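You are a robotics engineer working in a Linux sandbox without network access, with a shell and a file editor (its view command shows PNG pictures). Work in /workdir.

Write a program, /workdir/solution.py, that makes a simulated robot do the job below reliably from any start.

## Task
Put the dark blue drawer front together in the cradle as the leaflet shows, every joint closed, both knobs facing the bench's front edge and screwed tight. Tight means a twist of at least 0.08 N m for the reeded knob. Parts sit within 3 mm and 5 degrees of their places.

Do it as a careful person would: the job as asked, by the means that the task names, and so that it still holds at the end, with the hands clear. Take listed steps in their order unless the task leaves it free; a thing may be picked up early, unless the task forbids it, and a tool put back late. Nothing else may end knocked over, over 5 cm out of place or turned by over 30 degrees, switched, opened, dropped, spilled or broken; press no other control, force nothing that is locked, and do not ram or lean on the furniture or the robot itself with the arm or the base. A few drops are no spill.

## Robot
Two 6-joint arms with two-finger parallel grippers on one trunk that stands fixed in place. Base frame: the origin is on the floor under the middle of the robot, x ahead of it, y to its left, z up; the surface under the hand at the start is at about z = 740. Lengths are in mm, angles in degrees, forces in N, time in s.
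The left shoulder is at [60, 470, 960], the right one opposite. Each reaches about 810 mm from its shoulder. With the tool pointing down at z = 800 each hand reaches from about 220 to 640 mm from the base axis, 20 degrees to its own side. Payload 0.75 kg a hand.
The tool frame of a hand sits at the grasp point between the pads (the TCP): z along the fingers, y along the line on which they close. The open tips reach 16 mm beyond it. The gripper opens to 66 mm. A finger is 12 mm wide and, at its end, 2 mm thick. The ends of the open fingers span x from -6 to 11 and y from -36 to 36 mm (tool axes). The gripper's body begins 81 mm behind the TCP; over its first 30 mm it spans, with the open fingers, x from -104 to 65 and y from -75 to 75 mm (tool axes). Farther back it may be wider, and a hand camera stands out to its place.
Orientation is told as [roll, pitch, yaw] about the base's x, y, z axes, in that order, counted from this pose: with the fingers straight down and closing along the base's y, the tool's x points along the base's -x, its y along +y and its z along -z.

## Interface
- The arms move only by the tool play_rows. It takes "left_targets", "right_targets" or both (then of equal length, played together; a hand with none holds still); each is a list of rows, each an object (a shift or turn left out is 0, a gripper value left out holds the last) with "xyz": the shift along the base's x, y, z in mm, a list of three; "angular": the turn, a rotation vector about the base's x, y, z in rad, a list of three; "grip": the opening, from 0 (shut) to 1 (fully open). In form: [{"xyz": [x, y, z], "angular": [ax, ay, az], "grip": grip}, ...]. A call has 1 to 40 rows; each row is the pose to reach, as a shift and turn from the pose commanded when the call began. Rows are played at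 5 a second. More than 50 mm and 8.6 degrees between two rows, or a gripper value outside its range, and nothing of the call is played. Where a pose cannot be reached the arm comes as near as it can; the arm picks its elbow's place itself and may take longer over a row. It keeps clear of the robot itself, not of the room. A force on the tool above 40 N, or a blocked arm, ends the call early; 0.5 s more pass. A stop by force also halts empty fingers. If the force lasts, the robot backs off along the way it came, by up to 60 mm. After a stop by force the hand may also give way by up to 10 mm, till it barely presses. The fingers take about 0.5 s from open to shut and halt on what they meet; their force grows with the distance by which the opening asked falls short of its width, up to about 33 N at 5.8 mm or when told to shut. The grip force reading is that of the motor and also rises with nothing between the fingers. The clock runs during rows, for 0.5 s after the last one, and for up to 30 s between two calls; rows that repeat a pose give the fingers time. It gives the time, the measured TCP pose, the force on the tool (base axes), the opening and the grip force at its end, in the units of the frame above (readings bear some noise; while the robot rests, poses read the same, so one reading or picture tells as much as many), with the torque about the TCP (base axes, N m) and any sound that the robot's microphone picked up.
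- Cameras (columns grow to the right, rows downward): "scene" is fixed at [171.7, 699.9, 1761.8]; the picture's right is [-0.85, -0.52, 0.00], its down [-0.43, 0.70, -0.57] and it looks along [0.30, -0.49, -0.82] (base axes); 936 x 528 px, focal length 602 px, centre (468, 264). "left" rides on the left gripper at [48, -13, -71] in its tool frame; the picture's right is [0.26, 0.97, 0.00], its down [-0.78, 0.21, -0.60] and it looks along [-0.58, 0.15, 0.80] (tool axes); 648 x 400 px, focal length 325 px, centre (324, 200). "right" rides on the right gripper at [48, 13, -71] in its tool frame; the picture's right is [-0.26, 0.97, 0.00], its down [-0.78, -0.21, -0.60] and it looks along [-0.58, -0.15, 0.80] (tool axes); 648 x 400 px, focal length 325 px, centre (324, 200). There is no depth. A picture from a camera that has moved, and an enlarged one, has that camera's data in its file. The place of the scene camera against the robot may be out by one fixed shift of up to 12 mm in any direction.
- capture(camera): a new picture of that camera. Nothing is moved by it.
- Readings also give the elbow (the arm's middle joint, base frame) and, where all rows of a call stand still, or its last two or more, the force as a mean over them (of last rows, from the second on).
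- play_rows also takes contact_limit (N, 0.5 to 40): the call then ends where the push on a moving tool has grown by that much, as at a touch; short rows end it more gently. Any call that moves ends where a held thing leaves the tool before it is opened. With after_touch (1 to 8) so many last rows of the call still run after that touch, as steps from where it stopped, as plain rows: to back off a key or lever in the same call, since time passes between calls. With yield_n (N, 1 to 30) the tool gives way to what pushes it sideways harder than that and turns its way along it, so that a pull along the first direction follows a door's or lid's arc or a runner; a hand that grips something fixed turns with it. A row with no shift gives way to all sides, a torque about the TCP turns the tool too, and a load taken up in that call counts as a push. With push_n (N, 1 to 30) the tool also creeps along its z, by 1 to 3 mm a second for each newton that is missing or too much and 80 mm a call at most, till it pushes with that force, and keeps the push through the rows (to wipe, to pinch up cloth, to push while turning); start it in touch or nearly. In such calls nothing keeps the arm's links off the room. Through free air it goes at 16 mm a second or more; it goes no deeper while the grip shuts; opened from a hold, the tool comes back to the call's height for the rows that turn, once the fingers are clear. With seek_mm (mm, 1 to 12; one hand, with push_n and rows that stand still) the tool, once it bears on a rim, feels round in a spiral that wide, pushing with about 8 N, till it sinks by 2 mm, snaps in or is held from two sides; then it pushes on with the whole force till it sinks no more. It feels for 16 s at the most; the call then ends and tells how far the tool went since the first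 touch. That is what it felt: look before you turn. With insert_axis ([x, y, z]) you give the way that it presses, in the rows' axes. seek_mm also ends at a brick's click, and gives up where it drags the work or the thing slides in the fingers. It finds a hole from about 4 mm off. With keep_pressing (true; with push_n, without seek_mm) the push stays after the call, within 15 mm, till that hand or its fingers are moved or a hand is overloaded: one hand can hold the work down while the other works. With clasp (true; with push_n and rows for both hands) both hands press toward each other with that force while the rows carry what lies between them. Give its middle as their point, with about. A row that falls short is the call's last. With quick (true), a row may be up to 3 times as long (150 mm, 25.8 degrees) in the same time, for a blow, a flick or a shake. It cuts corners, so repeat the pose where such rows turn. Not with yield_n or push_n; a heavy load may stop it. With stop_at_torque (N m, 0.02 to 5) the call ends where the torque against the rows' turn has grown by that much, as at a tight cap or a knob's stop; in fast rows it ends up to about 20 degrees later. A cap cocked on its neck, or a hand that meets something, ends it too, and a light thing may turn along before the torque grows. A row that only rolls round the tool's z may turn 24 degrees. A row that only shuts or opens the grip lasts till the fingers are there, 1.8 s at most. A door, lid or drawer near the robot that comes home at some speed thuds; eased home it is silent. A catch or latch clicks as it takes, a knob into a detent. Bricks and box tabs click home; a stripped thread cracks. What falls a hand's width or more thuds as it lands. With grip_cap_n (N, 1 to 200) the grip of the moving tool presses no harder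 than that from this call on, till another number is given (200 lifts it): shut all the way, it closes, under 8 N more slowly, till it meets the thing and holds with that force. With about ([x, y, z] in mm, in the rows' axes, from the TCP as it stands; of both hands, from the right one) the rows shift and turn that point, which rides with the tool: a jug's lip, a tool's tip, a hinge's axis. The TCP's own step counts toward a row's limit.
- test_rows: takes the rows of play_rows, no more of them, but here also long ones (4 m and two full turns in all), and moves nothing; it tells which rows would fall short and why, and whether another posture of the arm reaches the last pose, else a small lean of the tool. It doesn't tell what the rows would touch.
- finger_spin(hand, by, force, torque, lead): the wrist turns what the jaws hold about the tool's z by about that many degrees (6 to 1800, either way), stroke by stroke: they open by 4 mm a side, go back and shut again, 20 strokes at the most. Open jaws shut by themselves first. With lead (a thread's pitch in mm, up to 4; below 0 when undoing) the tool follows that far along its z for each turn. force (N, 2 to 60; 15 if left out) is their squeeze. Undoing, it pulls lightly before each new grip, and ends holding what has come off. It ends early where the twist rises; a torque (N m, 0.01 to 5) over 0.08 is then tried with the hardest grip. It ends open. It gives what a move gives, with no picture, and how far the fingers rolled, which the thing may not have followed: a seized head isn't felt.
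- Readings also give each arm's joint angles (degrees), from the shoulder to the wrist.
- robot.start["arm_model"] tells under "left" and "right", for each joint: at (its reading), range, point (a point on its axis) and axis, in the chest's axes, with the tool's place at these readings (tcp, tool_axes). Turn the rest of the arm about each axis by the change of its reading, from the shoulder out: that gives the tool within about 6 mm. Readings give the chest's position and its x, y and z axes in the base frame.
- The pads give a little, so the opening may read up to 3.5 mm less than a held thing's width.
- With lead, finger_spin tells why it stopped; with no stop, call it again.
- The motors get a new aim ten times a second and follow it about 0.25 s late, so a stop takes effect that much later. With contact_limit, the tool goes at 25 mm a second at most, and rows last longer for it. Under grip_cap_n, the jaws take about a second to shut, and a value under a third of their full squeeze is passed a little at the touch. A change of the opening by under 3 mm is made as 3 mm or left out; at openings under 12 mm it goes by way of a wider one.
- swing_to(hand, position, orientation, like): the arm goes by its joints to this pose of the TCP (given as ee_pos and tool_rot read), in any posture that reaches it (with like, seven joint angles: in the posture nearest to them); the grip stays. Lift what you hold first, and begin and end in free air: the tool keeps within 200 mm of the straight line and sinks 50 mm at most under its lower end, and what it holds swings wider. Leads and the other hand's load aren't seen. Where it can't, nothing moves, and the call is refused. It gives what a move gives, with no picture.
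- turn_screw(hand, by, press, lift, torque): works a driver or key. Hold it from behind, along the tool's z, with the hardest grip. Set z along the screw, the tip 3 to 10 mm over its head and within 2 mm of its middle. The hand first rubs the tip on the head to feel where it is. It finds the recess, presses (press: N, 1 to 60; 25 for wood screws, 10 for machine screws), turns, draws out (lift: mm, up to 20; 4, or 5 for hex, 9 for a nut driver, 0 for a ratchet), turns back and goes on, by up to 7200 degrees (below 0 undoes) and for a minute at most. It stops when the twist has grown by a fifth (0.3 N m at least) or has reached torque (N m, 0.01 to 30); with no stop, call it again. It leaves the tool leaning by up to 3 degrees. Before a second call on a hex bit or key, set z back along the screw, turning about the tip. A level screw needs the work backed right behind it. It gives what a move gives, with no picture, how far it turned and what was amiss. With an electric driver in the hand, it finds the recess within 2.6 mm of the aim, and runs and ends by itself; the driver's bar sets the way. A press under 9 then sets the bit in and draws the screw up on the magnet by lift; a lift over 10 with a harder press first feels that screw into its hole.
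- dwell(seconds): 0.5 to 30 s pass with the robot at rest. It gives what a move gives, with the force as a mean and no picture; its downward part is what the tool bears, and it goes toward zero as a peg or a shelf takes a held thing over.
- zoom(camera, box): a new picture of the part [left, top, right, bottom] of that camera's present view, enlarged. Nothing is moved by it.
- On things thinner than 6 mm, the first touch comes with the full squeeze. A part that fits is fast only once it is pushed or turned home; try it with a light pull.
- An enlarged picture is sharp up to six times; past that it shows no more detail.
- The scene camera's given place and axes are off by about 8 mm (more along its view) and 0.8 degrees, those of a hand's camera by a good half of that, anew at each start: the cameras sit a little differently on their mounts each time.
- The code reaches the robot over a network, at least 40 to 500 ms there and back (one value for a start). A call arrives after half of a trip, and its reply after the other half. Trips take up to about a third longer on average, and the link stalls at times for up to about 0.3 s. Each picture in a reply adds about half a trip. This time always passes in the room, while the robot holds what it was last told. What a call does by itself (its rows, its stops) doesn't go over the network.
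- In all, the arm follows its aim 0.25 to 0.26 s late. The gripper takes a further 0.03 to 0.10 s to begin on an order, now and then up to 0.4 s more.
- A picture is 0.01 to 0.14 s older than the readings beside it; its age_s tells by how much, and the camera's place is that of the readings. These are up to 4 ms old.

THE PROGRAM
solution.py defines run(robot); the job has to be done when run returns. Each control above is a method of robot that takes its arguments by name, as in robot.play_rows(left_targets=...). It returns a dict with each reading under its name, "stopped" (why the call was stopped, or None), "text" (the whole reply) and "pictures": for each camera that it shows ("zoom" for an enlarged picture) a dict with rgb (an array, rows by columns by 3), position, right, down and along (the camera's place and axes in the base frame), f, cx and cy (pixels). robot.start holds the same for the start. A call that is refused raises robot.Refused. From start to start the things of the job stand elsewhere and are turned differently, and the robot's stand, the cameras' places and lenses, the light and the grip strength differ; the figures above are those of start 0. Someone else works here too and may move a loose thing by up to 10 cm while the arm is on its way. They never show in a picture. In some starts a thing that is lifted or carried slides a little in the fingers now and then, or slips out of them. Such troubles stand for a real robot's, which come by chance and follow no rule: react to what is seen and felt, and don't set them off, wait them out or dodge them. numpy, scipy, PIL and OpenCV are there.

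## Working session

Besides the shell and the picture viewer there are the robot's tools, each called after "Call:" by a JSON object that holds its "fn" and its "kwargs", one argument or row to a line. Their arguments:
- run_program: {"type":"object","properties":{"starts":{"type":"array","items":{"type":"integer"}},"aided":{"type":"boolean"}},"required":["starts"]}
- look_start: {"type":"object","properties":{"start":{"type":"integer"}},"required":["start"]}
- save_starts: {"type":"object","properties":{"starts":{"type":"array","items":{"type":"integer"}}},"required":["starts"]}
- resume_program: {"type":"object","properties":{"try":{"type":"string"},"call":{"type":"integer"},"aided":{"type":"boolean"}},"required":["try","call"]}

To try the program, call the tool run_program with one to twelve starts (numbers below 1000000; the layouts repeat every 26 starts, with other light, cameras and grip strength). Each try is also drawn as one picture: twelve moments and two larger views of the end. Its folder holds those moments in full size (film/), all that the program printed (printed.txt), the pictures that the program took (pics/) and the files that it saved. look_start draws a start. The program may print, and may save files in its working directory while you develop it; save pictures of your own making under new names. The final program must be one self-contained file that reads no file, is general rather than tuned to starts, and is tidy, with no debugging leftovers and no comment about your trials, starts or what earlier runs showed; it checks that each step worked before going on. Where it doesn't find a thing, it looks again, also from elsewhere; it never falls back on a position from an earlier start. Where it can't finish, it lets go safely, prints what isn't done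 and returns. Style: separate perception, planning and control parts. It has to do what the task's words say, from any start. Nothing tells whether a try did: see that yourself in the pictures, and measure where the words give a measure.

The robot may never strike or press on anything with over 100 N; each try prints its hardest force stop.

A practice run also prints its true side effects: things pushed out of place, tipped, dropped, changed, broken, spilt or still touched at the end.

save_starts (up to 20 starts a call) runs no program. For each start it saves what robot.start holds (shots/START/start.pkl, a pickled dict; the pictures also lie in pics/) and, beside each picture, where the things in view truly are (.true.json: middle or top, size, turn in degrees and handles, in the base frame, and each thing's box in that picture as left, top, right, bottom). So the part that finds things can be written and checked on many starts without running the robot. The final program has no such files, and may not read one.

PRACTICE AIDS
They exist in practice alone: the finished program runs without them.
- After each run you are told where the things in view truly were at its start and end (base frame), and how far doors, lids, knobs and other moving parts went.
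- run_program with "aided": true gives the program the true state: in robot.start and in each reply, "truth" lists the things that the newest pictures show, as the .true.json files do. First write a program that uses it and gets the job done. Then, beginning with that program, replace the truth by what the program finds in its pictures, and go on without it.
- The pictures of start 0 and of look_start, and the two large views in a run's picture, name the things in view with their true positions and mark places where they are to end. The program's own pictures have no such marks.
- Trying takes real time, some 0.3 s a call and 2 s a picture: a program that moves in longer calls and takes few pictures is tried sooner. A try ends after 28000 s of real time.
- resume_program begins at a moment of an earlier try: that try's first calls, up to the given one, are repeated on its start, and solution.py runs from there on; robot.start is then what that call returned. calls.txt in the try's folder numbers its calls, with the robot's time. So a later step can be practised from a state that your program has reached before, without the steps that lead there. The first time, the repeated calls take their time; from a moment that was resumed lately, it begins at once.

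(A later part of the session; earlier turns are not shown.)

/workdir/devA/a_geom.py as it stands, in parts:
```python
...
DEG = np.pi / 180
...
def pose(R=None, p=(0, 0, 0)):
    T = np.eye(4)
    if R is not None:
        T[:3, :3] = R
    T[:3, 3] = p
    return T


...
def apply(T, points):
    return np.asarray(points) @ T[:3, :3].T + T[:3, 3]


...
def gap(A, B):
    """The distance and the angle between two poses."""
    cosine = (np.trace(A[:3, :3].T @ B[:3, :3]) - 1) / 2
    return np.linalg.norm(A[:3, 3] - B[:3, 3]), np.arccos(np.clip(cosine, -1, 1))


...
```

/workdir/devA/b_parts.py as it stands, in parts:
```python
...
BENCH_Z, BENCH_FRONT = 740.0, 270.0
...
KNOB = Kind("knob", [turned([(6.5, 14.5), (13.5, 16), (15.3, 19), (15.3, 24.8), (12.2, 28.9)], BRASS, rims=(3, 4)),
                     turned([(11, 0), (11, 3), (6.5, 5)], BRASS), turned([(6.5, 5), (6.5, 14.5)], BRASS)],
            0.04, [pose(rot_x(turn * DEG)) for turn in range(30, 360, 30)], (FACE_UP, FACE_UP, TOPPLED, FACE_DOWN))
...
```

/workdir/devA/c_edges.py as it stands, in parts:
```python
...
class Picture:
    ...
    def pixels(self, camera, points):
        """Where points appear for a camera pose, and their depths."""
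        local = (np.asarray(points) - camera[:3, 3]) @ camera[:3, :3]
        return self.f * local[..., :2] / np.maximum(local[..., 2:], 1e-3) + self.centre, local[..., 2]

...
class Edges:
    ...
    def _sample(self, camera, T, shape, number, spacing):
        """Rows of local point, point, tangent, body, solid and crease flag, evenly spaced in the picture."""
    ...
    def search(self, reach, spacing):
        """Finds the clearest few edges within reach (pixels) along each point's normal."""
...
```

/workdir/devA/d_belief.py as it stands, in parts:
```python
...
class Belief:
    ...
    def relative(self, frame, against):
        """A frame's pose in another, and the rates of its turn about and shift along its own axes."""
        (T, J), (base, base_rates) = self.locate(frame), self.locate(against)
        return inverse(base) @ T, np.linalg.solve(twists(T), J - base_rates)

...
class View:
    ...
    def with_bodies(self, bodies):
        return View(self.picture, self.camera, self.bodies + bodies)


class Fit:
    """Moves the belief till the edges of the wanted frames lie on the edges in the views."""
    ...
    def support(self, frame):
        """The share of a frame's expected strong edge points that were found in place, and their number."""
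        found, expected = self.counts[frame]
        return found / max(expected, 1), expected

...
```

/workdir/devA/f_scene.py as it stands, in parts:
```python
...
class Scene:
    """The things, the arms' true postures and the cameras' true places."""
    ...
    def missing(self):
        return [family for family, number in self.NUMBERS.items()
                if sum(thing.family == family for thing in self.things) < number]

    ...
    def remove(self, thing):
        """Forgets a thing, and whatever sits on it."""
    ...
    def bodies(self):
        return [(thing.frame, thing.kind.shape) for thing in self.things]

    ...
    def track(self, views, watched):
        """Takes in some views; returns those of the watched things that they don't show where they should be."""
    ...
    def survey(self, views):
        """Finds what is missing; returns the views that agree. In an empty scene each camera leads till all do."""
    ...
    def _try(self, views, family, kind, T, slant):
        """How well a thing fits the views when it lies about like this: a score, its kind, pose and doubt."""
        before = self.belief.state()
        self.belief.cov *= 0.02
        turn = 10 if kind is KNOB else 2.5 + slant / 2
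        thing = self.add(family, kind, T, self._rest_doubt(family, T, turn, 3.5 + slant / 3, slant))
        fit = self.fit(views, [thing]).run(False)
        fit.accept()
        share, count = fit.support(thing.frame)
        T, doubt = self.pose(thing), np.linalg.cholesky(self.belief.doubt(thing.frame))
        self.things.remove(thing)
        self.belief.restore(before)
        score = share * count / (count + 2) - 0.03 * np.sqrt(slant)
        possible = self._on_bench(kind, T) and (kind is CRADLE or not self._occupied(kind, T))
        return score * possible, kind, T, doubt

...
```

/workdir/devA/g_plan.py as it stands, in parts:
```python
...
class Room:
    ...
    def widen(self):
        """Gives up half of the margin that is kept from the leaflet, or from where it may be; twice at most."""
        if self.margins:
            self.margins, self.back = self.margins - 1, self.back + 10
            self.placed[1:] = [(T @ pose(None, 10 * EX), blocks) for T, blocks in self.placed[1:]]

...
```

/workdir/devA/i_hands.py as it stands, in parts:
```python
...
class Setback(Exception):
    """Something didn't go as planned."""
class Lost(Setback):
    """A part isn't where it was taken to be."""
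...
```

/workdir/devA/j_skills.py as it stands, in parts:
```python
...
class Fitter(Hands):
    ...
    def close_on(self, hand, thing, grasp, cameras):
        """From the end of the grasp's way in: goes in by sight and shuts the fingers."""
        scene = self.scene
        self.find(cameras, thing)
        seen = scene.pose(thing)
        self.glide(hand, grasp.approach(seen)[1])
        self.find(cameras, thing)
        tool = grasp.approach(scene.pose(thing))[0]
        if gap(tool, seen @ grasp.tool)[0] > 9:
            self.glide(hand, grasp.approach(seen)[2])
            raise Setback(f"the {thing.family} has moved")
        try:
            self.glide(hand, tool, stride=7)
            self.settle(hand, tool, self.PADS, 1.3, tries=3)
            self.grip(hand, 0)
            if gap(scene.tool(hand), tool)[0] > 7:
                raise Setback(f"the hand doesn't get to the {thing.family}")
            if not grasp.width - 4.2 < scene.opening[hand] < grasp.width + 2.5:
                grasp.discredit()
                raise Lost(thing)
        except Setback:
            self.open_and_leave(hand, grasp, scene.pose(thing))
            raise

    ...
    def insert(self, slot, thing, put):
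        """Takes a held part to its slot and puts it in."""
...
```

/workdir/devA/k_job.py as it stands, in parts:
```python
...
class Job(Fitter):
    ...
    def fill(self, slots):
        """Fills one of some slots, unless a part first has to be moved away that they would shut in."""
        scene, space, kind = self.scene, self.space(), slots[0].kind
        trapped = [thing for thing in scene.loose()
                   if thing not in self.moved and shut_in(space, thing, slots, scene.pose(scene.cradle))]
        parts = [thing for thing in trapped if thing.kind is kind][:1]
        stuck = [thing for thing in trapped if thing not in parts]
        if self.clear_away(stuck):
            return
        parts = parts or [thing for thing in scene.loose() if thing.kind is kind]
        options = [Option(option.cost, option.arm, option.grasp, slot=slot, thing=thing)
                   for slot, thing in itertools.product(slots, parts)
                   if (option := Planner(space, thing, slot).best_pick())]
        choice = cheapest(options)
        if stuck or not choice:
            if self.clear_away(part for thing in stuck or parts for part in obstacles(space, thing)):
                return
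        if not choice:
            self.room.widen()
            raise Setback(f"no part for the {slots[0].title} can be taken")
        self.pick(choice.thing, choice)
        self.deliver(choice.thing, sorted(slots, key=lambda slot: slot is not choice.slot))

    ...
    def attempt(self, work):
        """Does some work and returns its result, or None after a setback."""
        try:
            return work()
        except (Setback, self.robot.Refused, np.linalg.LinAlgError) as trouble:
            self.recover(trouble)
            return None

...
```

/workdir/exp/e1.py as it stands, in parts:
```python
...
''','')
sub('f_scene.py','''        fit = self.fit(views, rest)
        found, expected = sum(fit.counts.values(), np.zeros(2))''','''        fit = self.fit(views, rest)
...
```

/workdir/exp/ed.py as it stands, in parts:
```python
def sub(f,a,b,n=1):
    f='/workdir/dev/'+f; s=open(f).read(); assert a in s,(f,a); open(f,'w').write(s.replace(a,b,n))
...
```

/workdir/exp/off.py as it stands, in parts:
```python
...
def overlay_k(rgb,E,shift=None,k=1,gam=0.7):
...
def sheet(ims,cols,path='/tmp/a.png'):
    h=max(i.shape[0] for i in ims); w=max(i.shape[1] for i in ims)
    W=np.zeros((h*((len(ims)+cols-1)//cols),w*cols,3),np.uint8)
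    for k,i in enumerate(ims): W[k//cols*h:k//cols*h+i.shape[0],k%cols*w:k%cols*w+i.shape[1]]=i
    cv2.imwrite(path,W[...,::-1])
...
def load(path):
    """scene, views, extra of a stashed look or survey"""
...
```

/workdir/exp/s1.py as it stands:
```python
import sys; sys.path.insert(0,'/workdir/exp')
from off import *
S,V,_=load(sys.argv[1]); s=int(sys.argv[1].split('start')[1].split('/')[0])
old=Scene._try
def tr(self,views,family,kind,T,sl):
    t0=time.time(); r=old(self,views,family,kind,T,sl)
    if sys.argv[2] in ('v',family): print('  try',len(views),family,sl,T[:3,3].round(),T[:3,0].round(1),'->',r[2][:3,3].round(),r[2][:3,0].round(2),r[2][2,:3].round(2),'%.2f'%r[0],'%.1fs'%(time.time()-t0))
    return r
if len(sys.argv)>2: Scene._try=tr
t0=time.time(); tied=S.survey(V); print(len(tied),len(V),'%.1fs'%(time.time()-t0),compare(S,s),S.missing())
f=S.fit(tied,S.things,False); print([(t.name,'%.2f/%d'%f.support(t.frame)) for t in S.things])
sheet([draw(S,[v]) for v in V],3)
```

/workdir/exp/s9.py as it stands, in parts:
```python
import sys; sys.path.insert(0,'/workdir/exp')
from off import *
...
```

```bash
cd /workdir && python3 - <<'EOF'
import sys; sys.path.insert(0,'/workdir/exp')
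from ed import *
sub('j_skills.py','''            raise Setback(f"the {thing.family} has moved")
''','''            raise Lost(thing)
''')
sub('k_job.py','''            self.room.widen()
''','''            self.room.widen()
            for thing in parts if self.failures else ():
                scene.remove(thing)
''')
sub('k_job.py','''        """Fills one of some slots, unless a part first has to be moved away that they would shut in."""
''','''        """Fills one of some slots, unless a part first has to be moved away that they would shut in.

        Parts that can't be taken at a second try may have been seen wrongly, and are sought anew.
        """
''')
sub('k_job.py','np.linalg.LinAlgError) as trouble','ValueError) as trouble')
EOF
python3 -c "import numpy as np; print(np.linalg.LinAlgError.__mro__)"; sleep 500; cat /tmp/s9_old.txt | wc -l; cat /tmp/s9_new.txt | wc -l
```

```text
(<class 'numpy.linalg.LinAlgError'>, <class 'ValueError'>, <class 'Exception'>, <class 'BaseException'>, <class 'object'>)
40
38
```

```bash
cd /workdir && sleep 330; wc -l /tmp/s9_old.txt /tmp/s9_new.txt; paste -d'\n' /tmp/s9_old.txt /tmp/s9_new.txt | cut -c1-150
```

```text
   60 /tmp/s9_old.txt
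   60 /tmp/s9_new.txt
  120 total
032_start156 8/8 [] med [1. 0. 0.] dev 1.9 | yaw   0 tilt  1 low -2 s0.99 | yaw  -0 tilt  0 low -0 s1.00 12s
032_start156 8/8 [] med [1. 1. 0.] dev 2.0 | yaw   0 tilt  1 low -2 s0.99 | yaw  -0 tilt  0 low -0 s1.00 12s
032_start158 8/8 [] med [-0.  1.  0.] dev 3.0 | yaw   1 tilt  1 low -1 s1.00 | yaw   1 tilt  0 low -1 s0.99 25s
032_start158 8/8 [] med [ 1.  2. -0.] dev 4.4 | yaw   1 tilt  1 low -1 s1.00 | yaw   1 tilt  0 low -1 s0.99 13s
032_start161 8/8 [] med [ 3. -0.  0.] dev 2.7 | yaw   0 tilt  1 low -2 s0.97 | yaw   1 tilt  0 low -0 s0.99 12s
032_start161 8/8 [] med [ 3. -0.  0.] dev 2.7 | yaw   0 tilt  1 low -2 s0.97 | yaw   1 tilt  0 low -0 s0.99 11s
032_start162 8/8 [] med [ 7. -3.  0.] dev 2.1 | yaw   0 tilt  1 low 12 s0.99 | yaw   0 tilt  1 low -3 s1.00 12s
032_start162 8/8 [] med [ 8. -2. -0.] dev 2.3 | yaw   0 tilt  1 low 12 s0.99 | yaw   0 tilt  1 low -3 s1.00 13s
032_start164 8/8 [] med [-3.  3.  0.] dev 2.2 | yaw   0 tilt  0 low -1 s1.00 | yaw   0 tilt  0 low 13 s1.00 12s
032_start164 8/8 [] med [-3.  3.  0.] dev 2.2 | yaw   0 tilt  0 low -1 s1.00 | yaw   0 tilt  0 low 13 s1.00 12s
032_start166 8/8 [] med [ 1.  2. -0.] dev 7.3 | yaw   1 tilt  1 low -4 s1.00 | yaw   1 tilt  0 low 13 s1.00 14s
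032_start166 8/8 [] med [ 2.  2. -0.] dev 7.4 | yaw   1 tilt  1 low -4 s1.00 | yaw   1 tilt  0 low 13 s1.00 15s
032_start169 8/8 [] med [-4.  4. -0.] dev 1.7 | yaw  -0 tilt  1 low -3 s1.00 | yaw  -0 tilt  0 low -1 s0.99 7s
032_start169 8/8 [] med [-2.  5.  0.] dev 2.1 | yaw  -0 tilt  1 low -3 s1.00 | yaw  -0 tilt  1 low -2 s0.99 9s
032_start171 8/8 [] med [-1. -5.  1.] dev 4.2 | yaw  -0 tilt -0 low -4 s0.98 | yaw  -0 tilt  1 low -3 s1.00 13s
032_start171 8/8 [] med [-1. -5.  1.] dev 4.2 | yaw  -0 tilt -0 low -4 s0.98 | yaw  -0 tilt  1 low -3 s1.00 13s
032_start173 8/8 [] med [-0.  6. -0.] dev 3.8 | yaw   0 tilt  1 low 13 s0.99 | yaw   0 tilt  0 low -3 s1.00 15s
032_start173 8/8 [] med [-1.  7. -0.] dev 3.8 | yaw   0 tilt  1 low 13 s0.99 | yaw   0 tilt  1 low -3 s1.00 15s
032_start174 8/8 [] med [-0.  5.  0.] dev 2.3 | yaw   0 tilt  0 low 13 s0.99 | yaw   0 tilt  1 low -2 s1.00 9s
032_start174 8/8 [] med [-0.  5.  0.] dev 2.3 | yaw   0 tilt  0 low 13 s1.00 | yaw   0 tilt  1 low -2 s1.00 8s
032_start176 8/8 [] med [ 2.  4. -0.] dev 7.4 | yaw   0 tilt  1 low -2 s1.00 | yaw   1 tilt  0 low 13 s1.00 18s
032_start176 8/8 [] med [ 2.  5. -0.] dev 6.7 | yaw   1 tilt  0 low 12 s1.00 | yaw   0 tilt  1 low -4 s1.00 20s
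032_start179 8/8 [] med [-2.  3.  0.] dev 6.2 | yaw   0 tilt  0 low 14 s0.99 | yaw   0 tilt  1 low -4 s1.00 18s
032_start179 8/8 [] med [-3.  3.  0.] dev 5.9 | yaw   0 tilt  1 low 14 s0.98 | yaw   0 tilt  1 low -3 s1.00 18s
033_start183 8/8 [] med [ 2.  1. -0.] dev 1.9 | yaw   0 tilt  1 low 10 s1.00 | yaw  -0 tilt  0 low -2 s1.00 15s
033_start183 8/8 [] med [ 2.  1. -0.] dev 2.0 | yaw   0 tilt  1 low 10 s1.00 | yaw  -0 tilt  0 low -1 s1.00 15s
033_start185 8/8 [] med [ 1. -1.  0.] dev 3.0 | yaw   0 tilt  1 low 13 s1.00 | yaw   0 tilt  0 low -3 s1.00 9s
033_start185 8/8 [] med [ 1. -1.  0.] dev 2.9 | yaw   0 tilt  1 low 13 s1.00 | yaw   0 tilt  0 low -3 s1.00 10s
033_start188 8/8 [] med [ 8. -1.  0.] dev 1.7 | yaw   0 tilt  1 low 12 s0.99 | yaw  -0 tilt  1 low -2 s1.00 11s
033_start188 8/8 [] med [ 8. -1. -0.] dev 2.0 | yaw   0 tilt  1 low 12 s0.99 | yaw  -0 tilt  1 low -2 s1.00 13s
033_start191 8/8 [] med [ 1. -3.  1.] dev 7.9 | yaw  -1 tilt  1 low 13 s0.99 | yaw  -0 tilt  1 low -2 s1.00 15s
033_start191 8/8 [] med [ 1. -3.  1.] dev 3.0 | yaw  -1 tilt  1 low 13 s0.99 | yaw  -0 tilt  1 low -2 s1.00 16s
033_start193 8/8 [] med [-1.  6.  0.] dev 8.2 | yaw   1 tilt -0 low -1 s1.00 | yaw   0 tilt  1 low -2 s0.99 10s
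033_start193 8/8 [] med [-1.  6.  0.] dev 8.1 | yaw   1 tilt -0 low -1 s1.00 | yaw   0 tilt  1 low -2 s0.99 11s
033_start195 8/8 [] med [-2.  6.  0.] dev 5.9 | yaw  -0 tilt  1 low -5 s1.00 | yaw   0 tilt  0 low -4 s0.99 15s
033_start195 8/8 [] med [-3.  6.  0.] dev 5.5 | yaw  -0 tilt  1 low -4 s1.00 | yaw   0 tilt  0 low -4 s0.99 17s
033_start199 8/8 [] med [-0.  2.  0.] dev 3.0 | yaw  -0 tilt  0 low -1 s1.00 | yaw  -0 tilt  0 low 13 s0.99 8s
033_start199 8/8 [] med [-0.  2.  0.] dev 2.8 | yaw  -0 tilt  0 low -1 s1.00 | yaw  -0 tilt  0 low 14 s0.99 8s
033_start200 8/8 [] med [0. 4. 0.] dev 3.7 | yaw   1 tilt  0 low 12 s1.00 | yaw   0 tilt  1 low -1 s1.00 10s
033_start200 8/8 [] med [0. 4. 0.] dev 3.7 | yaw   1 tilt  0 low 12 s1.00 | yaw   0 tilt  1 low -1 s1.00 11s
033_start202 8/8 [] med [ 3.  6. -0.] dev 4.8 | yaw   0 tilt  1 low 13 s1.00 | yaw  -0 tilt  2 low -5 s0.99 18s
033_start202 8/8 [] med [ 3.  6. -0.] dev 5.1 | yaw   0 tilt  1 low 12 s1.00 | yaw  -0 tilt  1 low -5 s0.99 19s
033_start203 8/8 [] med [3. 2. 0.] dev 3.0 | yaw   0 tilt  1 low -0 s1.00 | yaw  -0 tilt -0 low -1 s1.00 18s
033_start203 8/8 [] med [3. 2. 0.] dev 3.5 | yaw   0 tilt  1 low -0 s1.00 | yaw  -0 tilt -0 low -1 s1.00 19s
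033_start205 8/8 [] med [0. 1. 0.] dev 3.6 | yaw   0 tilt  1 low 13 s0.99 | yaw   0 tilt  1 low -0 s1.00 13s
033_start205 8/8 [] med [0. 0. 0.] dev 3.7 | yaw   0 tilt  1 low 13 s0.98 | yaw   0 tilt  1 low -1 s1.00 14s
033_start206 8/8 [] med [1. 3. 0.] dev 2.7 | yaw   0 tilt  0 low -3 s1.00 | yaw   0 tilt  1 low 13 s0.97 15s
033_start206 8/8 [] med [1. 3. 0.] dev 2.7 | yaw   0 tilt  0 low -3 s1.00 | yaw   0 tilt  1 low 13 s0.97 14s
036_start208 7/8 [] med [-6. -0.  0.] dev 6.5 | yaw  89 tilt  2 low -4 s0.94 BAD | yaw  -1 tilt  0 low -1 s1.00 11s
036_start208 7/8 [] med [-4.  2. -0.] dev 2.6 | yaw  -1 tilt  0 low -1 s1.00 | yaw  -0 tilt  1 low -2 s1.00 14s
036_start210 8/8 [] med [ 4. -0.  0.] dev 2.8 | yaw   0 tilt  1 low -1 s1.00 | yaw   1 tilt  1 low -2 s1.00 10s
036_start210 8/8 [] med [ 4. -0. -0.] dev 3.0 | yaw   0 tilt  1 low -1 s1.00 | yaw   1 tilt  1 low -2 s1.00 12s
036_start212 8/8 [] med [-0.  1. -0.] dev 2.8 | yaw   0 tilt  1 low -2 s1.00 | yaw  -1 tilt -0 low  0 s0.93 10s
036_start212 8/8 [] med [-0.  1. -0.] dev 2.8 | yaw   0 tilt  1 low -2 s1.00 | yaw  -1 tilt -0 low  0 s0.93 11s
036_start215 8/8 [] med [-2.  1.  0.] dev 3.1 | yaw   0 tilt  0 low -1 s0.99 | yaw   0 tilt  1 low 13 s0.97 14s
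036_start215 8/8 [] med [-2.  1.  0.] dev 3.1 | yaw   0 tilt  0 low -1 s0.99 | yaw   0 tilt  1 low 13 s0.97 13s
036_start217 8/8 [] med [ 3. -3.  0.] dev 3.6 | yaw  -1 tilt  1 low 13 s1.00 | yaw  -0 tilt  1 low -2 s1.00 9s
036_start217 8/8 [] med [ 3. -3.  0.] dev 3.4 | yaw  -1 tilt  1 low 13 s1.00 | yaw  -0 tilt  1 low -2 s1.00 10s
036_start219 8/8 [] med [-0.  6.  0.] dev 10.8 | yaw   1 tilt  2 low -3 s0.99 | yaw   1 tilt -0 low -4 s0.96 15s
036_start219 8/8 [] med [0. 5. 0.] dev 9.8 | yaw   1 tilt  2 low -2 s0.99 | yaw   1 tilt -0 low -3 s0.96 14s
036_start221 8/8 [] med [-3.  4.  0.] dev 4.3 | yaw  -0 tilt  1 low -4 s1.00 | yaw  -0 tilt  1 low -3 s0.99 9s
036_start221 8/8 [] med [-3.  5.  0.] dev 4.4 | yaw  -0 tilt  1 low -4 s1.00 | yaw  -0 tilt  1 low -3 s0.99 9s
036_start225 8/8 [] med [-3.  6.  0.] dev 1.6 | yaw  -0 tilt  1 low 12 s0.91 | yaw  -0 tilt  0 low -1 s1.00 12s
036_start225 8/8 [] med [-3.  6.  0.] dev 1.6 | yaw  -0 tilt  1 low 12 s0.92 | yaw  -0 tilt  0 low -1 s1.00 15s
036_start226 8/8 [] med [ 1.  4. -0.] dev 3.1 | yaw   1 tilt  0 low 13 s1.00 | yaw   0 tilt  1 low -2 s0.89 14s
036_start226 8/8 [] med [ 1.  4. -0.] dev 3.3 | yaw   1 tilt  0 low 13 s1.00 | yaw   0 tilt  1 low -2 s0.89 14s
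036_start228 8/8 [] med [3. 7. 0.] dev 7.1 | yaw   0 tilt  1 low -3 s1.00 | yaw   1 tilt  0 low 13 s1.00 12s
036_start228 8/8 [] med [ 3.  7. -0.] dev 12.2 | yaw   0 tilt  1 low -3 s1.00 | yaw   1 tilt  0 low 13 s1.00 28s
036_start229 8/8 [] med [3. 1. 0.] dev 1.8 | yaw  -1 tilt -0 low  0 s1.00 | yaw  -0 tilt  1 low -2 s1.00 12s
036_start229 8/8 [] med [3. 1. 0.] dev 1.8 | yaw  -1 tilt -0 low  0 s1.00 | yaw  -0 tilt  1 low -2 s1.00 12s
036_start231 8/8 [] med [-2. -2.  0.] dev 2.7 | yaw  -0 tilt  1 low -1 s1.00 | yaw  -0 tilt  0 low 14 s0.94 10s
036_start231 8/8 [] med [-2. -2.  0.] dev 2.8 | yaw  -0 tilt  1 low -1 s1.00 | yaw  -0 tilt  0 low 14 s0.94 11s
037_start235 8/8 [] med [ 3. -3. -0.] dev 1.4 | yaw  -0 tilt  0 low -1 s1.00 | yaw  -1 tilt  1 low 11 s1.00 11s
037_start235 8/8 [] med [ 3. -2. -0.] dev 1.4 | yaw  -0 tilt  0 low -1 s1.00 | yaw  -1 tilt  1 low 11 s1.00 12s
037_start237 8/8 [] med [-2.  1. -0.] dev 3.1 | yaw  -0 tilt  1 low 12 s1.00 | yaw   0 tilt  0 low -4 s1.00 10s
037_start237 8/8 [] med [-3.  0.  0.] dev 2.7 | yaw  -0 tilt  1 low 12 s1.00 | yaw   0 tilt  0 low -4 s1.00 10s
037_start239 8/8 [] med [3. 1. 0.] dev 2.6 | yaw   0 tilt -0 low -1 s1.00 | yaw   1 tilt  0 low -1 s0.99 9s
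037_start239 8/8 [] med [3. 1. 0.] dev 2.6 | yaw   0 tilt -0 low -1 s1.00 | yaw   1 tilt  0 low -1 s0.99 9s
037_start240 8/8 [] med [ 8. -3.  0.] dev 3.0 | yaw  -0 tilt  1 low -3 s1.00 | yaw  -0 tilt  1 low 13 s0.99 13s
037_start240 8/8 [] med [ 8. -3.  0.] dev 3.0 | yaw  -0 tilt  1 low -4 s1.00 | yaw  -0 tilt  1 low 12 s0.99 13s
037_start242 8/8 [] med [-2.  3. -0.] dev 1.7 | yaw  -0 tilt  1 low 12 s1.00 | yaw   0 tilt  1 low -1 s1.00 14s
037_start242 8/8 [] med [-2.  3.  0.] dev 1.6 | yaw  -0 tilt  1 low 12 s1.00 | yaw   0 tilt  1 low -1 s1.00 14s
037_start244 8/8 [] med [0. 3. 0.] dev 7.4 | yaw   1 tilt  1 low -2 s1.00 | yaw   1 tilt  0 low 13 s1.00 13s
037_start244 8/8 [] med [0. 3. 0.] dev 7.5 | yaw   1 tilt  1 low -2 s1.00 | yaw   1 tilt  0 low 13 s1.00 11s
037_start246 8/8 [] med [ 3. -2. -0.] dev 2.5 | yaw   0 tilt  1 low -3 s1.00 | yaw   0 tilt  1 low 13 s1.00 12s
037_start246 8/8 [] med [ 4. -5. -0.] dev 2.5 | yaw   0 tilt  1 low -3 s1.00 | yaw   0 tilt  1 low 12 s1.00 11s
037_start248 8/8 [] med [ 6. -0. -0.] dev 3.0 | yaw   0 tilt  0 low  0 s1.00 | yaw   0 tilt  0 low -3 s1.00 11s
037_start248 8/8 [] med [ 6. -0. -0.] dev 3.0 | yaw   0 tilt  0 low  0 s1.00 | yaw   0 tilt  0 low -3 s1.00 12s
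037_start249 8/8 [] med [-2. -0.  0.] dev 2.4 | yaw  -0 tilt  1 low -1 s1.00 | yaw  -0 tilt  0 low -3 s0.99 14s
037_start249 8/8 [] med [-2. -1.  0.] dev 2.2 | yaw  -0 tilt  1 low -1 s1.00 | yaw  -0 tilt  0 low -3 s0.99 13s
037_start250 8/8 [] med [ 4. -1.  0.] dev 3.1 | yaw  -0 tilt  1 low 13 s1.00 | yaw  -1 tilt  1 low -4 s1.00 9s
037_start250 8/8 [] med [ 4. -1.  0.] dev 3.1 | yaw  -0 tilt  1 low 13 s1.00 | yaw  -1 tilt  1 low -4 s1.00 10s
037_start253 8/8 [] med [ 1.  1. -0.] dev 3.9 | yaw   0 tilt  0 low 13 s0.98 | yaw   0 tilt  1 low -2 s1.00 13s
037_start253 8/8 [] med [ 1.  1. -0.] dev 4.0 | yaw   0 tilt  0 low 13 s0.98 | yaw   0 tilt  1 low -2 s1.00 14s
037_start256 8/8 [] med [2. 1. 0.] dev 3.0 | yaw   0 tilt  1 low -1 s1.00 | yaw   0 tilt  1 low 14 s1.00 12s
037_start256 8/8 [] med [2. 1. 0.] dev 3.0 | yaw   0 tilt  1 low -1 s1.00 | yaw   0 tilt  1 low 14 s1.00 12s
039_start235 8/8 [] med [ 4. -1.  0.] dev 2.5 | yaw  -1 tilt  0 low -1 s1.00 | yaw  -1 tilt  1 low 11 s1.00 12s
039_start235 8/8 [] med [ 4. -0.  0.] dev 1.7 | yaw  -1 tilt  0 low -1 s1.00 | yaw  -1 tilt  1 low 11 s1.00 11s
039_start258 8/8 [] med [-0.  3. -0.] dev 4.2 | yaw   1 tilt  0 low -2 s1.00 | yaw   0 tilt  0 low 13 s0.97 15s
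039_start258 8/8 [] med [-0.  3. -0.] dev 4.0 | yaw   1 tilt  0 low -2 s1.00 | yaw   0 tilt  0 low 13 s0.97 15s
039_start259 8/8 [] med [ 1. -1.  0.] dev 2.3 | yaw   0 tilt  0 low -1 s1.00 | yaw  -0 tilt  1 low 13 s1.00 11s
039_start259 8/8 [] med [3. 0. 0.] dev 2.6 | yaw   0 tilt  0 low -1 s1.00 | yaw   0 tilt  1 low 13 s1.00 10s
039_start261 8/8 [] med [3. 1. 0.] dev 2.0 | yaw  -0 tilt -1 low -1 s1.00 | yaw  -0 tilt  1 low  9 s1.00 9s
039_start261 8/8 [] med [3. 1. 0.] dev 2.0 | yaw  -0 tilt -1 low -1 s1.00 | yaw  -0 tilt  1 low  9 s1.00 9s
039_start263 8/8 [] med [-0. -2.  0.] dev 5.7 | yaw   0 tilt  1 low 13 s1.00 | yaw   0 tilt  0 low -4 s1.00 14s
039_start263 8/8 [] med [-1. -2.  0.] dev 6.0 | yaw   0 tilt  1 low 13 s1.00 | yaw   0 tilt  0 low -4 s1.00 16s
039_start265 8/8 [] med [ 4.  1. -0.] dev 3.9 | yaw   0 tilt  1 low -3 s1.00 | yaw   1 tilt  1 low -3 s0.97 19s
039_start265 8/8 [] med [ 5.  1. -0.] dev 3.9 | yaw   0 tilt  1 low -3 s1.00 | yaw   1 tilt  1 low -3 s0.96 18s
039_start266 8/8 [] med [ 8. -1.  0.] dev 1.5 | yaw  -0 tilt  1 low 12 s0.98 | yaw  -0 tilt  1 low -2 s1.00 12s
039_start266 8/8 [] med [ 8. -1.  0.] dev 1.5 | yaw  -0 tilt  1 low 12 s0.99 | yaw  -0 tilt  1 low -2 s1.00 10s
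039_start268 8/8 [] med [-1.  5.  0.] dev 2.5 | yaw   0 tilt  0 low 14 s1.00 | yaw   1 tilt  0 low -1 s0.96 11s
039_start268 8/8 [] med [-1.  5.  0.] dev 2.6 | yaw   0 tilt  0 low 14 s1.00 | yaw   1 tilt  0 low -1 s0.96 11s
039_start270 8/8 [] med [-1.  3.  0.] dev 8.1 | yaw   1 tilt  1 low -2 s1.00 | yaw   1 tilt  0 low 14 s1.00 15s
039_start270 8/8 [] med [-1.  3.  0.] dev 8.4 | yaw   1 tilt  1 low -2 s1.00 | yaw   1 tilt  0 low 14 s1.00 15s
039_start272 8/8 [] med [7. 0. 0.] dev 2.2 | yaw   1 tilt  1 low -2 s1.00 | yaw   0 tilt  1 low 12 s1.00 12s
039_start272 8/8 [] med [7. 0. 0.] dev 2.2 | yaw   1 tilt  1 low -3 s1.00 | yaw   0 tilt  1 low 12 s1.00 13s
039_start275 8/8 [] med [-1. -0.  0.] dev 3.6 | yaw  -0 tilt -0 low -3 s0.99 | yaw  84 tilt 11 low-17 s0.95 BAD 14s
039_start275 8/8 [] med [-0. -0.  0.] dev 3.5 | yaw  -0 tilt  0 low -3 s0.99 | yaw  -0 tilt  1 low -1 s1.00 14s
039_start277 8/8 [] med [0. 4. 0.] dev 2.4 | yaw  -0 tilt  0 low 14 s0.99 | yaw  -0 tilt  0 low -2 s1.00 12s
039_start277 8/8 [] med [0. 4. 0.] dev 2.4 | yaw  -0 tilt  0 low 14 s0.99 | yaw  -0 tilt  0 low -2 s1.00 11s
```

```bash
cd /workdir && cat > exp/l9.py <<'EOF'
import sys; sys.path.insert(0,'/workdir/exp')
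from off import *
out={}
fs=sorted(glob.glob('runs/039_start*/look*.pkl'))[::2]
for f in fs:
    try: S,V,W=load(f)
    except Exception as e: continue
    lost=S.track(V,W)
    out[f]=(bool(lost),{t.name:S.belief.relative(t.frame,V[0].camera)[0] for t in W if t in S.things},len(S.things),W[0].family if W else '')
pickle.dump(out,open(sys.argv[1],'wb'))
print(len(out))
EOF
(DEV=dev_039 python3 exp/l9.py /tmp/l_old.pkl &); python3 exp/l9.py /tmp/l_new.pkl; sleep 20; python3 - <<'EOF'
import sys; sys.path.insert(0,'/workdir/exp')
from off import *
a=pickle.load(open('/tmp/l_old.pkl','rb')); b=pickle.load(open('/tmp/l_new.pkl','rb'))
n=0
for f in a:
    if a[f][0]!=b[f][0] or a[f][2]!=b[f][2]: print('DIFF',f,a[f][0],b[f][0],a[f][2],b[f][2])
    for k in a[f][1]:
        if k in b[f][1]:
            d,an=gap(a[f][1][k],b[f][1][k])
            if d>0.8 or (an>1.5*DEG and 'knob' not in k): print(f,k,'%.1f %.1f'%(d,an/DEG))
EOF
python3 exp/s1.py runs/036_start228/survey00[01]*.pkl
```

```text
870
870
runs/039_start275/look0201.pkl panel 46 6.5 88.6
8 8 27.4s ra/ra[3 6 0] ra/ra[3 7 1] pa/pa[10  7 -2] up/st[ 2  9 -1] up/mu[1 8 0] up/st[0 6 1] cradle [476.2  -1.9] 0.6 kn/kn[ 0 11  0] pa/pa[7 6 0] kn/kn[13 10 -7] []
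[('rail 7', '1.00/324'), ('rail 14', '1.00/229'), ('panel 17', '1.00/145'), ('upright 24', '0.88/99'), ('upright 31', '0.97/103'), ('upright 38', '0.88/154'), ('cradle 40', '0.97/287'), ('knob 44', '0.87/30'), ('panel 48', '1.00/92'), ('knob 179', '0.67/18')]
```

```bash
cd /workdir && python3 exp/s1.py runs/036_start228/survey00[01]*.pkl knob | cut -c1-170 | head -40; DEV=dev_039 python3 exp/s1.py runs/036_start228/survey00[01]*.pkl knob | cut -c1-200 | tail -12
```

```text
  try 1 knob 0 [507. 426. 740.] [ 0.  0. -1.] -> [505. 425. 740.] [ 0.  0. -1.] [-1.  0.  0.] 0.55 0.0s
  try 1 knob 0 [489. 402. 740.] [ 0.  0. -1.] -> [493. 411. 740.] [-0.  0. -1.] [-1.  0. -0.] 0.25 0.0s
  try 1 knob 0 [279. 603. 740.] [ 0.  0. -1.] -> [281. 603. 740.] [ 0.  0. -1.] [-1.  0.  0.] 0.45 0.0s
  try 1 knob 0 [279. 603. 740.] [ 0.  0. -1.] -> [281. 603. 740.] [ 0.  0. -1.] [-1.  0.  0.] 0.45 0.0s
  try 8 knob 0 [ 594. -111.  740.] [ 0.  0. -1.] -> [ 592. -112.  740.] [-0.  0. -1.] [-1.  0.  0.] 0.61 0.1s
  try 8 knob 0 [ 261. -459.  740.] [ 0.  0. -1.] -> [ 255. -467.  740.] [-0.  0. -1.] [-1.  0. -0.] 0.00 0.1s
  try 8 knob 0 [ 258. -369.  740.] [ 0.  0. -1.] -> [ 255. -368.  740.] [ 0. -0. -1.] [-1. -0.  0.] 0.00 0.1s
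  try 8 knob 0 [ 594. -111.  740.] [ 0.  0. -1.] -> [ 592. -112.  740.] [-0.  0. -1.] [-1.  0.  0.] 0.60 0.1s
  try 8 knob 0 [ 261. -459.  740.] [ 0.  0. -1.] -> [ 255. -467.  740.] [-0.  0. -1.] [-1.  0. -0.] 0.00 0.1s
  try 8 knob 0 [ 258. -369.  740.] [ 0.  0. -1.] -> [ 255. -368.  740.] [ 0. -0. -1.] [-1. -0.  0.] 0.00 0.1s
  try 8 knob 5 [ 594. -111.  740.] [ 0.  0. -1.] -> [ 593. -112.  739.] [ 0.03  0.01 -1.  ] [-1.    0.01  0.03] 0.62 0.1s
  try 8 knob 5 [ 594. -111.  769.] [0. 0. 1.] -> [ 596. -110.  768.] [-0.16  0.07  0.98] [ 0.98 -0.06 -0.16] 0.60 0.1s
  try 8 knob 5 [ 612. -111.  751.] [ 1.   0.  -0.2] -> [ 601. -112.  759.] [ 0.93  0.17 -0.32] [-0.32  0.03  0.95] 0.49 0.1s
  try 8 knob 5 [ 609. -102.  751.] [ 0.8  0.5 -0.2] -> [ 612. -105.  744.] [ 0.86  0.47 -0.21] [-0.21 -0.    0.98] 0.67 0.1s
  try 8 knob 5 [603. -96. 751.] [ 0.5  0.8 -0.2] -> [599. -99. 750.] [ 0.51  0.81 -0.29] [-0.29 -0.04  0.96] 0.41 0.1s
  try 8 knob 5 [594. -93. 751.] [ 0.   1.  -0.2] -> [ 581. -100.  761.] [-0.08  0.98 -0.16] [-0.16 -0.    0.99] 0.30 0.1s
  try 8 knob 5 [585. -96. 751.] [-0.5  0.8 -0.2] -> [587. -99. 749.] [-0.68  0.71 -0.16] [-0.16  0.01  0.99] 0.41 0.1s
  try 8 knob 5 [ 579. -102.  751.] [-0.8  0.5 -0.2] -> [ 582. -101.  753.] [-0.82  0.48 -0.3 ] [-0.3   0.    0.96] 0.49 0.1s
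  try 8 knob 5 [ 576. -111.  751.] [-1.   0.  -0.2] -> [ 579. -115.  749.] [-0.97 -0.13 -0.22] [-0.22  0.05  0.97] 0.62 0.1s
  try 8 knob 5 [ 579. -120.  751.] [-0.8 -0.5 -0.2] -> [ 574. -120.  757.] [-0.91 -0.4  -0.14] [-0.14  0.    0.99] 0.67 0.1s
  try 8 knob 5 [ 585. -126.  751.] [-0.5 -0.8 -0.2] -> [ 577. -126.  759.] [-0.72 -0.67 -0.18] [-0.18  0.02  0.98] 0.43 0.1s
  try 8 knob 5 [ 594. -129.  751.] [-0.  -1.  -0.2] -> [ 583. -125.  757.] [-0.11 -0.98 -0.17] [-0.17 -0.01  0.99] 0.23 0.1s
  try 8 knob 5 [ 603. -126.  751.] [ 0.5 -0.8 -0.2] -> [ 600. -117.  757.] [ 0.85 -0.22 -0.49] [-0.49  0.16  0.86] 0.43 0.1s
  try 8 knob 5 [ 609. -120.  751.] [ 0.8 -0.5 -0.2] -> [ 605. -114.  753.] [ 0.94 -0.02 -0.34] [-0.34  0.04  0.94] 0.52 0.1s
  try 8 knob 5 [ 611. -111.  763.] [0.9 0.  0.3] -> [ 595. -116.  766.] [0.98 0.14 0.15] [0.15 0.03 0.99] 0.50 0.1s
  try 8 knob 5 [ 607. -100.  763.] [0.7 0.6 0.3] -> [ 608. -102.  753.] [0.66 0.64 0.4 ] [ 0.4  -0.02  0.91] 0.47 0.1s
  try 8 knob 5 [597. -94. 763.] [0.2 0.9 0.3] -> [590. -97. 767.] [0.07 0.97 0.23] [0.23 0.02 0.97] 0.45 0.1s
  try 8 knob 5 [586. -96. 763.] [-0.5  0.8  0.3] -> [584. -98. 764.] [-0.54  0.73  0.42] [ 0.42 -0.02  0.91] 0.54 0.1s
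  try 8 knob 5 [ 578. -105.  763.] [-0.9  0.3  0.3] -> [ 569. -111.  771.] [-0.94  0.09  0.33] [0.33 0.08 0.94] 0.52 0.1s
  try 8 knob 5 [ 578. -117.  763.] [-0.9 -0.3  0.3] -> [ 577. -113.  762.] [-0.93 -0.05  0.35] [0.35 0.01 0.94] 0.52 0.1s
  try 8 knob 5 [ 586. -126.  763.] [-0.5 -0.8  0.3] -> [ 575. -123.  770.] [-0.76 -0.52  0.39] [0.39 0.06 0.92] 0.57 0.1s
  try 8 knob 5 [ 597. -128.  763.] [ 0.2 -0.9  0.3] -> [ 597. -129.  759.] [-0.12 -0.89  0.44] [0.44 0.05 0.9 ] 0.38 0.1s
  try 8 knob 5 [ 607. -122.  763.] [ 0.7 -0.6  0.3] -> [ 604. -123.  758.] [ 0.66 -0.59  0.46] [0.46 0.01 0.89] 0.43 0.1s
  try 8 knob 5 [ 606. -111.  770.] [0.6 0.  0.8] -> [ 604. -116.  765.] [ 0.7  -0.24  0.67] [0.67 0.04 0.74] 0.45 0.1s
  try 8 knob 5 [ 603. -104.  770.] [0.5 0.4 0.8] -> [ 598. -109.  770.] [0.58 0.2  0.79] [0.79 0.1  0.61] 0.47 0.1s
  try 8 knob 5 [ 596. -100.  770.] [0.1 0.6 0.8] -> [589. -99. 771.] [-0.25  0.66  0.71] [ 0.71 -0.06  0.71] 0.56 0.1s
  try 8 knob 5 [ 588. -101.  770.] [-0.3  0.6  0.8] -> [ 582. -105.  772.] [-0.51  0.46  0.72] [ 0.72 -0.08  0.69] 0.48 0.1s
  try 8 knob 5 [ 583. -107.  770.] [-0.6  0.2  0.8] -> [ 588. -109.  768.] [-0.54  0.18  0.82] [ 0.82 -0.    0.57] 0.63 0.1s
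  try 8 knob 5 [ 583. -115.  770.] [-0.6 -0.2  0.8] -> [ 587. -116.  771.] [-0.48 -0.2   0.85] [ 0.85 -0.03  0.52] 0.64 0.1s
  try 8 knob 5 [ 588. -121.  770.] [-0.3 -0.6  0.8] -> [ 592. -117.  766.] [-0.46 -0.28  0.84] [0.84 0.13 0.52] 0.50 0.1s
  try 1 knob 0 [507. 426. 740.] [ 0.  0. -1.] -> [505. 425. 740.] [ 0.  0. -1.] [-1.  0.  0.] 0.55 0.0s
  try 1 knob 0 [489. 402. 740.] [ 0.  0. -1.] -> [493. 411. 740.] [-0.  0. -1.] [-1.  0. -0.] 0.25 0.0s
  try 1 knob 0 [279. 603. 740.] [ 0.  0. -1.] -> [281. 603. 740.] [ 0.  0. -1.] [-1.  0.  0.] 0.45 0.0s
  try 1 knob 0 [279. 603. 740.] [ 0.  0. -1.] -> [281. 603. 740.] [ 0.  0. -1.] [-1.  0.  0.] 0.45 0.0s
  try 8 knob 0 [ 594. -111.  740.] [ 0.  0. -1.] -> [ 592. -111.  740.] [ 0.  0. -1.] [-1.  0.  0.] 0.60 0.1s
  try 8 knob 0 [ 261. -456.  740.] [ 0.  0. -1.] -> [ 258. -455.  740.] [ 0. -0. -1.] [-1. -0.  0.] 0.00 0.1s
  try 8 knob 0 [ 258. -366.  740.] [ 0.  0. -1.] -> [ 255. -367.  740.] [ 0.  0. -1.] [-1.  0.  0.] 0.00 0.1s
8 8 11.4s ra/ra[3 6 0] ra/ra[3 7 1] pa/pa[10  7 -2] up/st[ 1  9 -1] up/mu[0 8 0] up/st[0 7 1] cradle [476.   -1.8] 0.6 kn/kn[-1 11  0] pa/pa[ 7  6 -1] kn/kn[ 5 10  0] []
[('rail 7', '1.00/324'), ('rail 14', '1.00/229'), ('panel 17', '1.00/145'), ('upright 24', '0.88/98'), ('upright 31', '0.97/103'), ('upright 38', '0.88/154'), ('cradle 40', '0.97/290'), ('knob 44', '0Exception ignored on flushing sys.stdout:
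BrokenPipeError: [Errno 32] Broken pipe
```

```bash
cd /workdir && rm -rf devA && python3 - <<'EOF'
import sys; sys.path.insert(0,'/workdir/exp')
from ed import *
sub('f_scene.py','''- 0.03 * np.sqrt(slant)
''','''- (0.03 if family in self.fallen else 0.06) * np.sqrt(slant)
''')
EOF
python3 exp/s9.py runs/036_start228/survey00[01]*.pkl; ./b.sh dev/[a-k]_*.py && python3 exp/names.py; cp -r dev dev_040; ./b.sh dev/[a-z]_*.py
```

```text
036_start228 8/8 [] med [ 3.  7. -0.] dev 12.2 | yaw   0 tilt  1 low -3 s1.00 | yaw   1 tilt  0 low 13 s1.00 27s
used once: ['BORDER_CONSTANT', 'BORDER_REPLICATE', 'OPENBLAS_NUM_THREADS']
no such method: []
long lines 0 lines 3348
```

```bash
cd /workdir && cat > exp/t3.py <<'EOF'
import sys; sys.path.insert(0,'/workdir/exp')
from off import *
S,V,X=load(glob.glob('runs/036_start228/survey00[01]*.pkl')[0])
old=Scene.remove
def rm(self,t): print('remove',t.name,self.pose(t)[:3,3]); old(self,t)
Scene.remove=rm
S.survey(V)
t=min([t for t in S.things if t.kind is KNOB],key=lambda t:S.pose(t)[1,3])
print(S.pose(t))
ims=[]
for v in V:
    f=Fit(S.belief,[v.with_bodies(S.bodies())],[t.frame]); f._sample()
    if not f.edges: continue
    for e in f.edges: e.search(4,9)
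    c=f.edges[0].pixels.mean(0).astype(int)
    im=overlay_k(v.picture.rgb,f.edges,k=5)
    im=np.pad(im,((150,150),(150,150),(0,0)))[5*c[1]:5*c[1]+300,5*c[0]:5*c[0]+300]
    ims.append(im)
sheet(ims,4)
EOF
python3 exp/t3.py
```

```text
remove knob 52 [ 585.24 -113.94  739.99]
remove upright 24 [508.93 294.04 748.96]
remove upright 38 [317.91 280.43 750.97]
remove knob 179 [ 616.56 -104.19  744.02]
remove knob 179 [ 612.46 -105.52  743.92]
[[   0.87   -0.46    0.19  612.46]
 [   0.45    0.89    0.1  -105.52]
 [  -0.22   -0.      0.98  743.92]
 [   0.      0.      0.      1.  ]]
```

View /tmp/a.png

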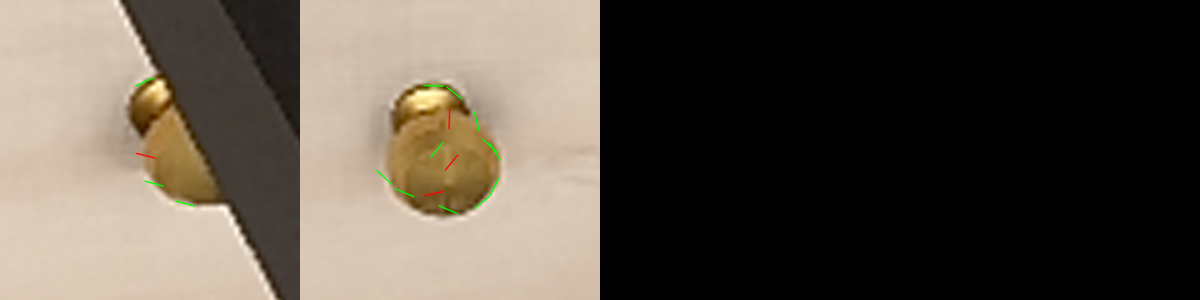

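```bash
cd /workdir && python3 - <<'EOF'
import sys; sys.path.insert(0,'/workdir/exp')
from ed import *
sub('f_scene.py','''        score = share * count / (count + 2) - (0.03 if family in self.fallen else 0.06) * np.sqrt(slant)
''','''        sunk = max(BENCH_Z - 3 - apply(T, kind.shape.points)[:, 2].min(), 0)
        score = share * count / (count + 2) - (0.03 + 0.03 * (family not in self.fallen) + 0.01 * sunk) * np.sqrt(slant)
''')
EOF
python3 exp/s9.py runs/036_start228/survey00[01]*.pkl; cat > exp/s10.py <<'EOF'
import sys; sys.path.insert(0,'/workdir/exp')
from off import *
for f in sys.argv[1:]:
    try: S,V,_=load(f)
    except Exception as e: continue
    if not S.things or not S.fallen: continue
    t0=time.time(); old=set(S.things); tied=S.survey(V)
    fit=S.fit(tied,S.things,False)
    print(f[5:],S.missing(),[(t.family,S.pose(t)[:3,3].round().tolist(),S.pose(t)[2,:3].round(2).tolist(),'%.2f'%fit.support(t.frame)[0]) for t in S.things if t not in old and t.family in S.fallen],'%.0fs'%(time.time()-t0),flush=True)
EOF
F=$(ls runs/0[23][0-9]*/survey0[0-9]*.pkl | grep -v survey001); (DEV=dev_039 timeout 550 python3 exp/s10.py $F > /tmp/s10_old.txt 2>&1 &); timeout 550 python3 exp/s10.py $F > /tmp/s10_new.txt 2>&1; sleep 5; paste -d'\n' /tmp/s10_old.txt /tmp/s10_new.txt | cut -c1-200
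```

```text
036_start228 8/8 [] med [ 3.  7. -0.] dev 6.9 | yaw   0 tilt  1 low -3 s1.00 | yaw   1 tilt  0 low 13 s1.00 26s
Still running in the background as job /tmp/bash_jobs.1000/d56f563ba9aa (pid 12275).
```

```bash
sleep 15; paste -d'\n' /tmp/s10_old.txt /tmp/s10_new.txt | cut -c1-200
```

```text
026_start36/survey0242.pkl [] [('upright', [416.0, 295.0, 750.0], [-1.0, 0.01, 0.0], '1.00')] 2s
026_start36/survey0242.pkl [] [('upright', [416.0, 295.0, 750.0], [-1.0, 0.01, 0.0], '1.00')] 2s
026_start36/survey0260.pkl [] [('upright', [510.0, 315.0, 750.0], [-1.0, 0.0, 0.0], '1.00')] 2s
026_start36/survey0260.pkl [] [('upright', [510.0, 315.0, 750.0], [-1.0, 0.0, 0.0], '1.00')] 2s
026_start36/survey0285.pkl [] [('upright', [584.0, 301.0, 750.0], [-1.0, -0.01, 0.0], '0.91')] 2s
026_start36/survey0285.pkl [] [('upright', [584.0, 301.0, 750.0], [-1.0, -0.01, 0.0], '0.91')] 2s
026_start36/survey0300.pkl [] [] 2s
026_start36/survey0300.pkl [] [] 2s
026_start39/survey0710.pkl [] [('knob', [255.0, 625.0, 751.0], [-0.23, 0.0, 0.97], '0.57')] 9s
026_start39/survey0710.pkl [] [('knob', [255.0, 625.0, 751.0], [-0.23, 0.0, 0.97], '0.57')] 8s
028_start52/survey0151.pkl ['upright'] [] 88s
028_start52/survey0151.pkl ['upright', 'knob'] [] 85s
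028_start52/survey0161.pkl ['upright', 'knob'] [] 102s
028_start52/survey0161.pkl ['upright', 'knob'] [] 107s
028_start52/survey0176.pkl [] [('upright', [410.0, 443.0, 750.0], [-1.0, 0.01, 0.02], '0.95'), ('upright', [387.0, 290.0, 750.0], [-1.0, -0.01, -0.0], '0.82'), ('upright', [514.0, 656.0, 763.0], [1.0,
028_start52/survey0176.pkl [] [('upright', [410.0, 443.0, 750.0], [-1.0, 0.01, 0.02], '0.95'), ('upright', [387.0, 290.0, 750.0], [-1.0, -0.01, -0.0], '0.80'), ('upright', [514.0, 656.0, 760.0], [-0.9
028_start52/survey0203.pkl [] [] 3s
028_start52/survey0203.pkl [] [] 3s
028_start53/survey0135.pkl [] [('upright', [339.0, 392.0, 750.0], [-1.0, 0.0, -0.0], '0.93')] 3s
028_start53/survey0135.pkl [] [('upright', [339.0, 392.0, 750.0], [-1.0, 0.0, -0.0], '0.94')] 3s
028_start53/survey0324.pkl [] [] 3s
028_start53/survey0324.pkl [] [] 3s
028_start53/survey0636.pkl [] [] 2s
028_start53/survey0636.pkl [] [] 2s
028_start54/survey0469.pkl [] [('panel', [371.0, 315.0, 742.0], [-1.0, 0.01, 0.01], '0.99')] 4s
028_start54/survey0469.pkl [] [('panel', [371.0, 315.0, 742.0], [-1.0, 0.01, 0.02], '0.99')] 5s
028_start54/survey0591.pkl [] [] 4s
028_start54/survey0591.pkl [] [] 2s
028_start65/survey0323.pkl ['panel'] [] 4s
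028_start65/survey0323.pkl ['panel'] [] 4s
028_start65/survey0333.pkl ['panel'] [] 9s
028_start65/survey0333.pkl ['panel'] [] 9s
028_start65/survey0342.pkl ['panel'] [] 15s
028_start65/survey0342.pkl ['panel'] [] 15s
028_start65/survey0357.pkl ['panel'] [] 4s
028_start65/survey0357.pkl ['panel'] [] 4s
028_start65/survey0367.pkl ['panel'] [] 9s
028_start65/survey0367.pkl ['panel'] [] 8s
028_start65/survey0376.pkl ['panel'] [] 15s
028_start65/survey0376.pkl ['panel'] [] 14s
028_start65/survey0391.pkl ['panel'] [] 5s
028_start65/survey0391.pkl ['panel'] [] 4s
028_start65/survey0401.pkl ['panel'] [] 9s
028_start65/survey0401.pkl ['panel'] [] 9s
028_start65/survey0410.pkl ['panel'] [] 14s
028_start65/survey0410.pkl ['panel'] [] 15s
028_start65/survey0425.pkl ['panel'] [] 4s
028_start65/survey0425.pkl ['panel'] [] 4s
028_start65/survey0435.pkl ['panel'] [] 8s
028_start65/survey0435.pkl ['panel'] [] 9s
028_start65/survey0444.pkl ['panel'] [] 19s
028_start65/survey0444.pkl ['panel'] [] 15s
028_start65/survey0459.pkl ['panel'] [] 4s
028_start65/survey0459.pkl ['panel'] [] 4s
028_start65/survey0469.pkl ['panel'] [] 9s
028_start65/survey0469.pkl ['panel'] [] 9s
028_start65/survey0478.pkl ['panel'] [] 14s
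028_start65/survey0478.pkl ['panel'] [] 19s
029_start81/survey0284.pkl [] [('panel', [593.0, -138.0, 752.0], [-0.99, -0.13, -0.01], '0.96')] 4s
029_start81/survey0284.pkl [] [('panel', [593.0, -138.0, 752.0], [-0.99, -0.13, -0.01], '0.96')] 4s
029_start82/survey0331.pkl [] [('panel', [343.0, -321.0, 756.0], [-0.98, -0.19, 0.0], '0.96')] 2s
029_start82/survey0331.pkl [] [('panel', [343.0, -321.0, 756.0], [-0.98, -0.19, 0.0], '0.95')] 2s
029_start82/survey0409.pkl [] [('rail', [367.0, -45.0, 749.0], [-1.0, -0.0, 0.01], '1.00')] 3s
029_start82/survey0409.pkl [] [('rail', [367.0, -45.0, 749.0], [-1.0, -0.0, 0.01], '1.00')] 3s
029_start82/survey0438.pkl [] [('rail', [369.0, -46.0, 749.0], [-1.0, -0.0, 0.01], '1.00')] 3s
029_start82/survey0438.pkl [] [('rail', [369.0, -45.0, 749.0], [-1.0, -0.0, 0.01], '1.00')] 3s
029_start89/survey0131.pkl [] [('upright', [507.0, 424.0, 750.0], [-1.0, -0.01, 0.0], '0.89')] 16s
029_start89/survey0131.pkl [] [('upright', [506.0, 424.0, 750.0], [-1.0, -0.01, 0.0], '0.89')] 16s
029_start98/survey0435.pkl ['upright'] [] 55s
029_start98/survey0435.pkl ['upright'] [] 44s
```

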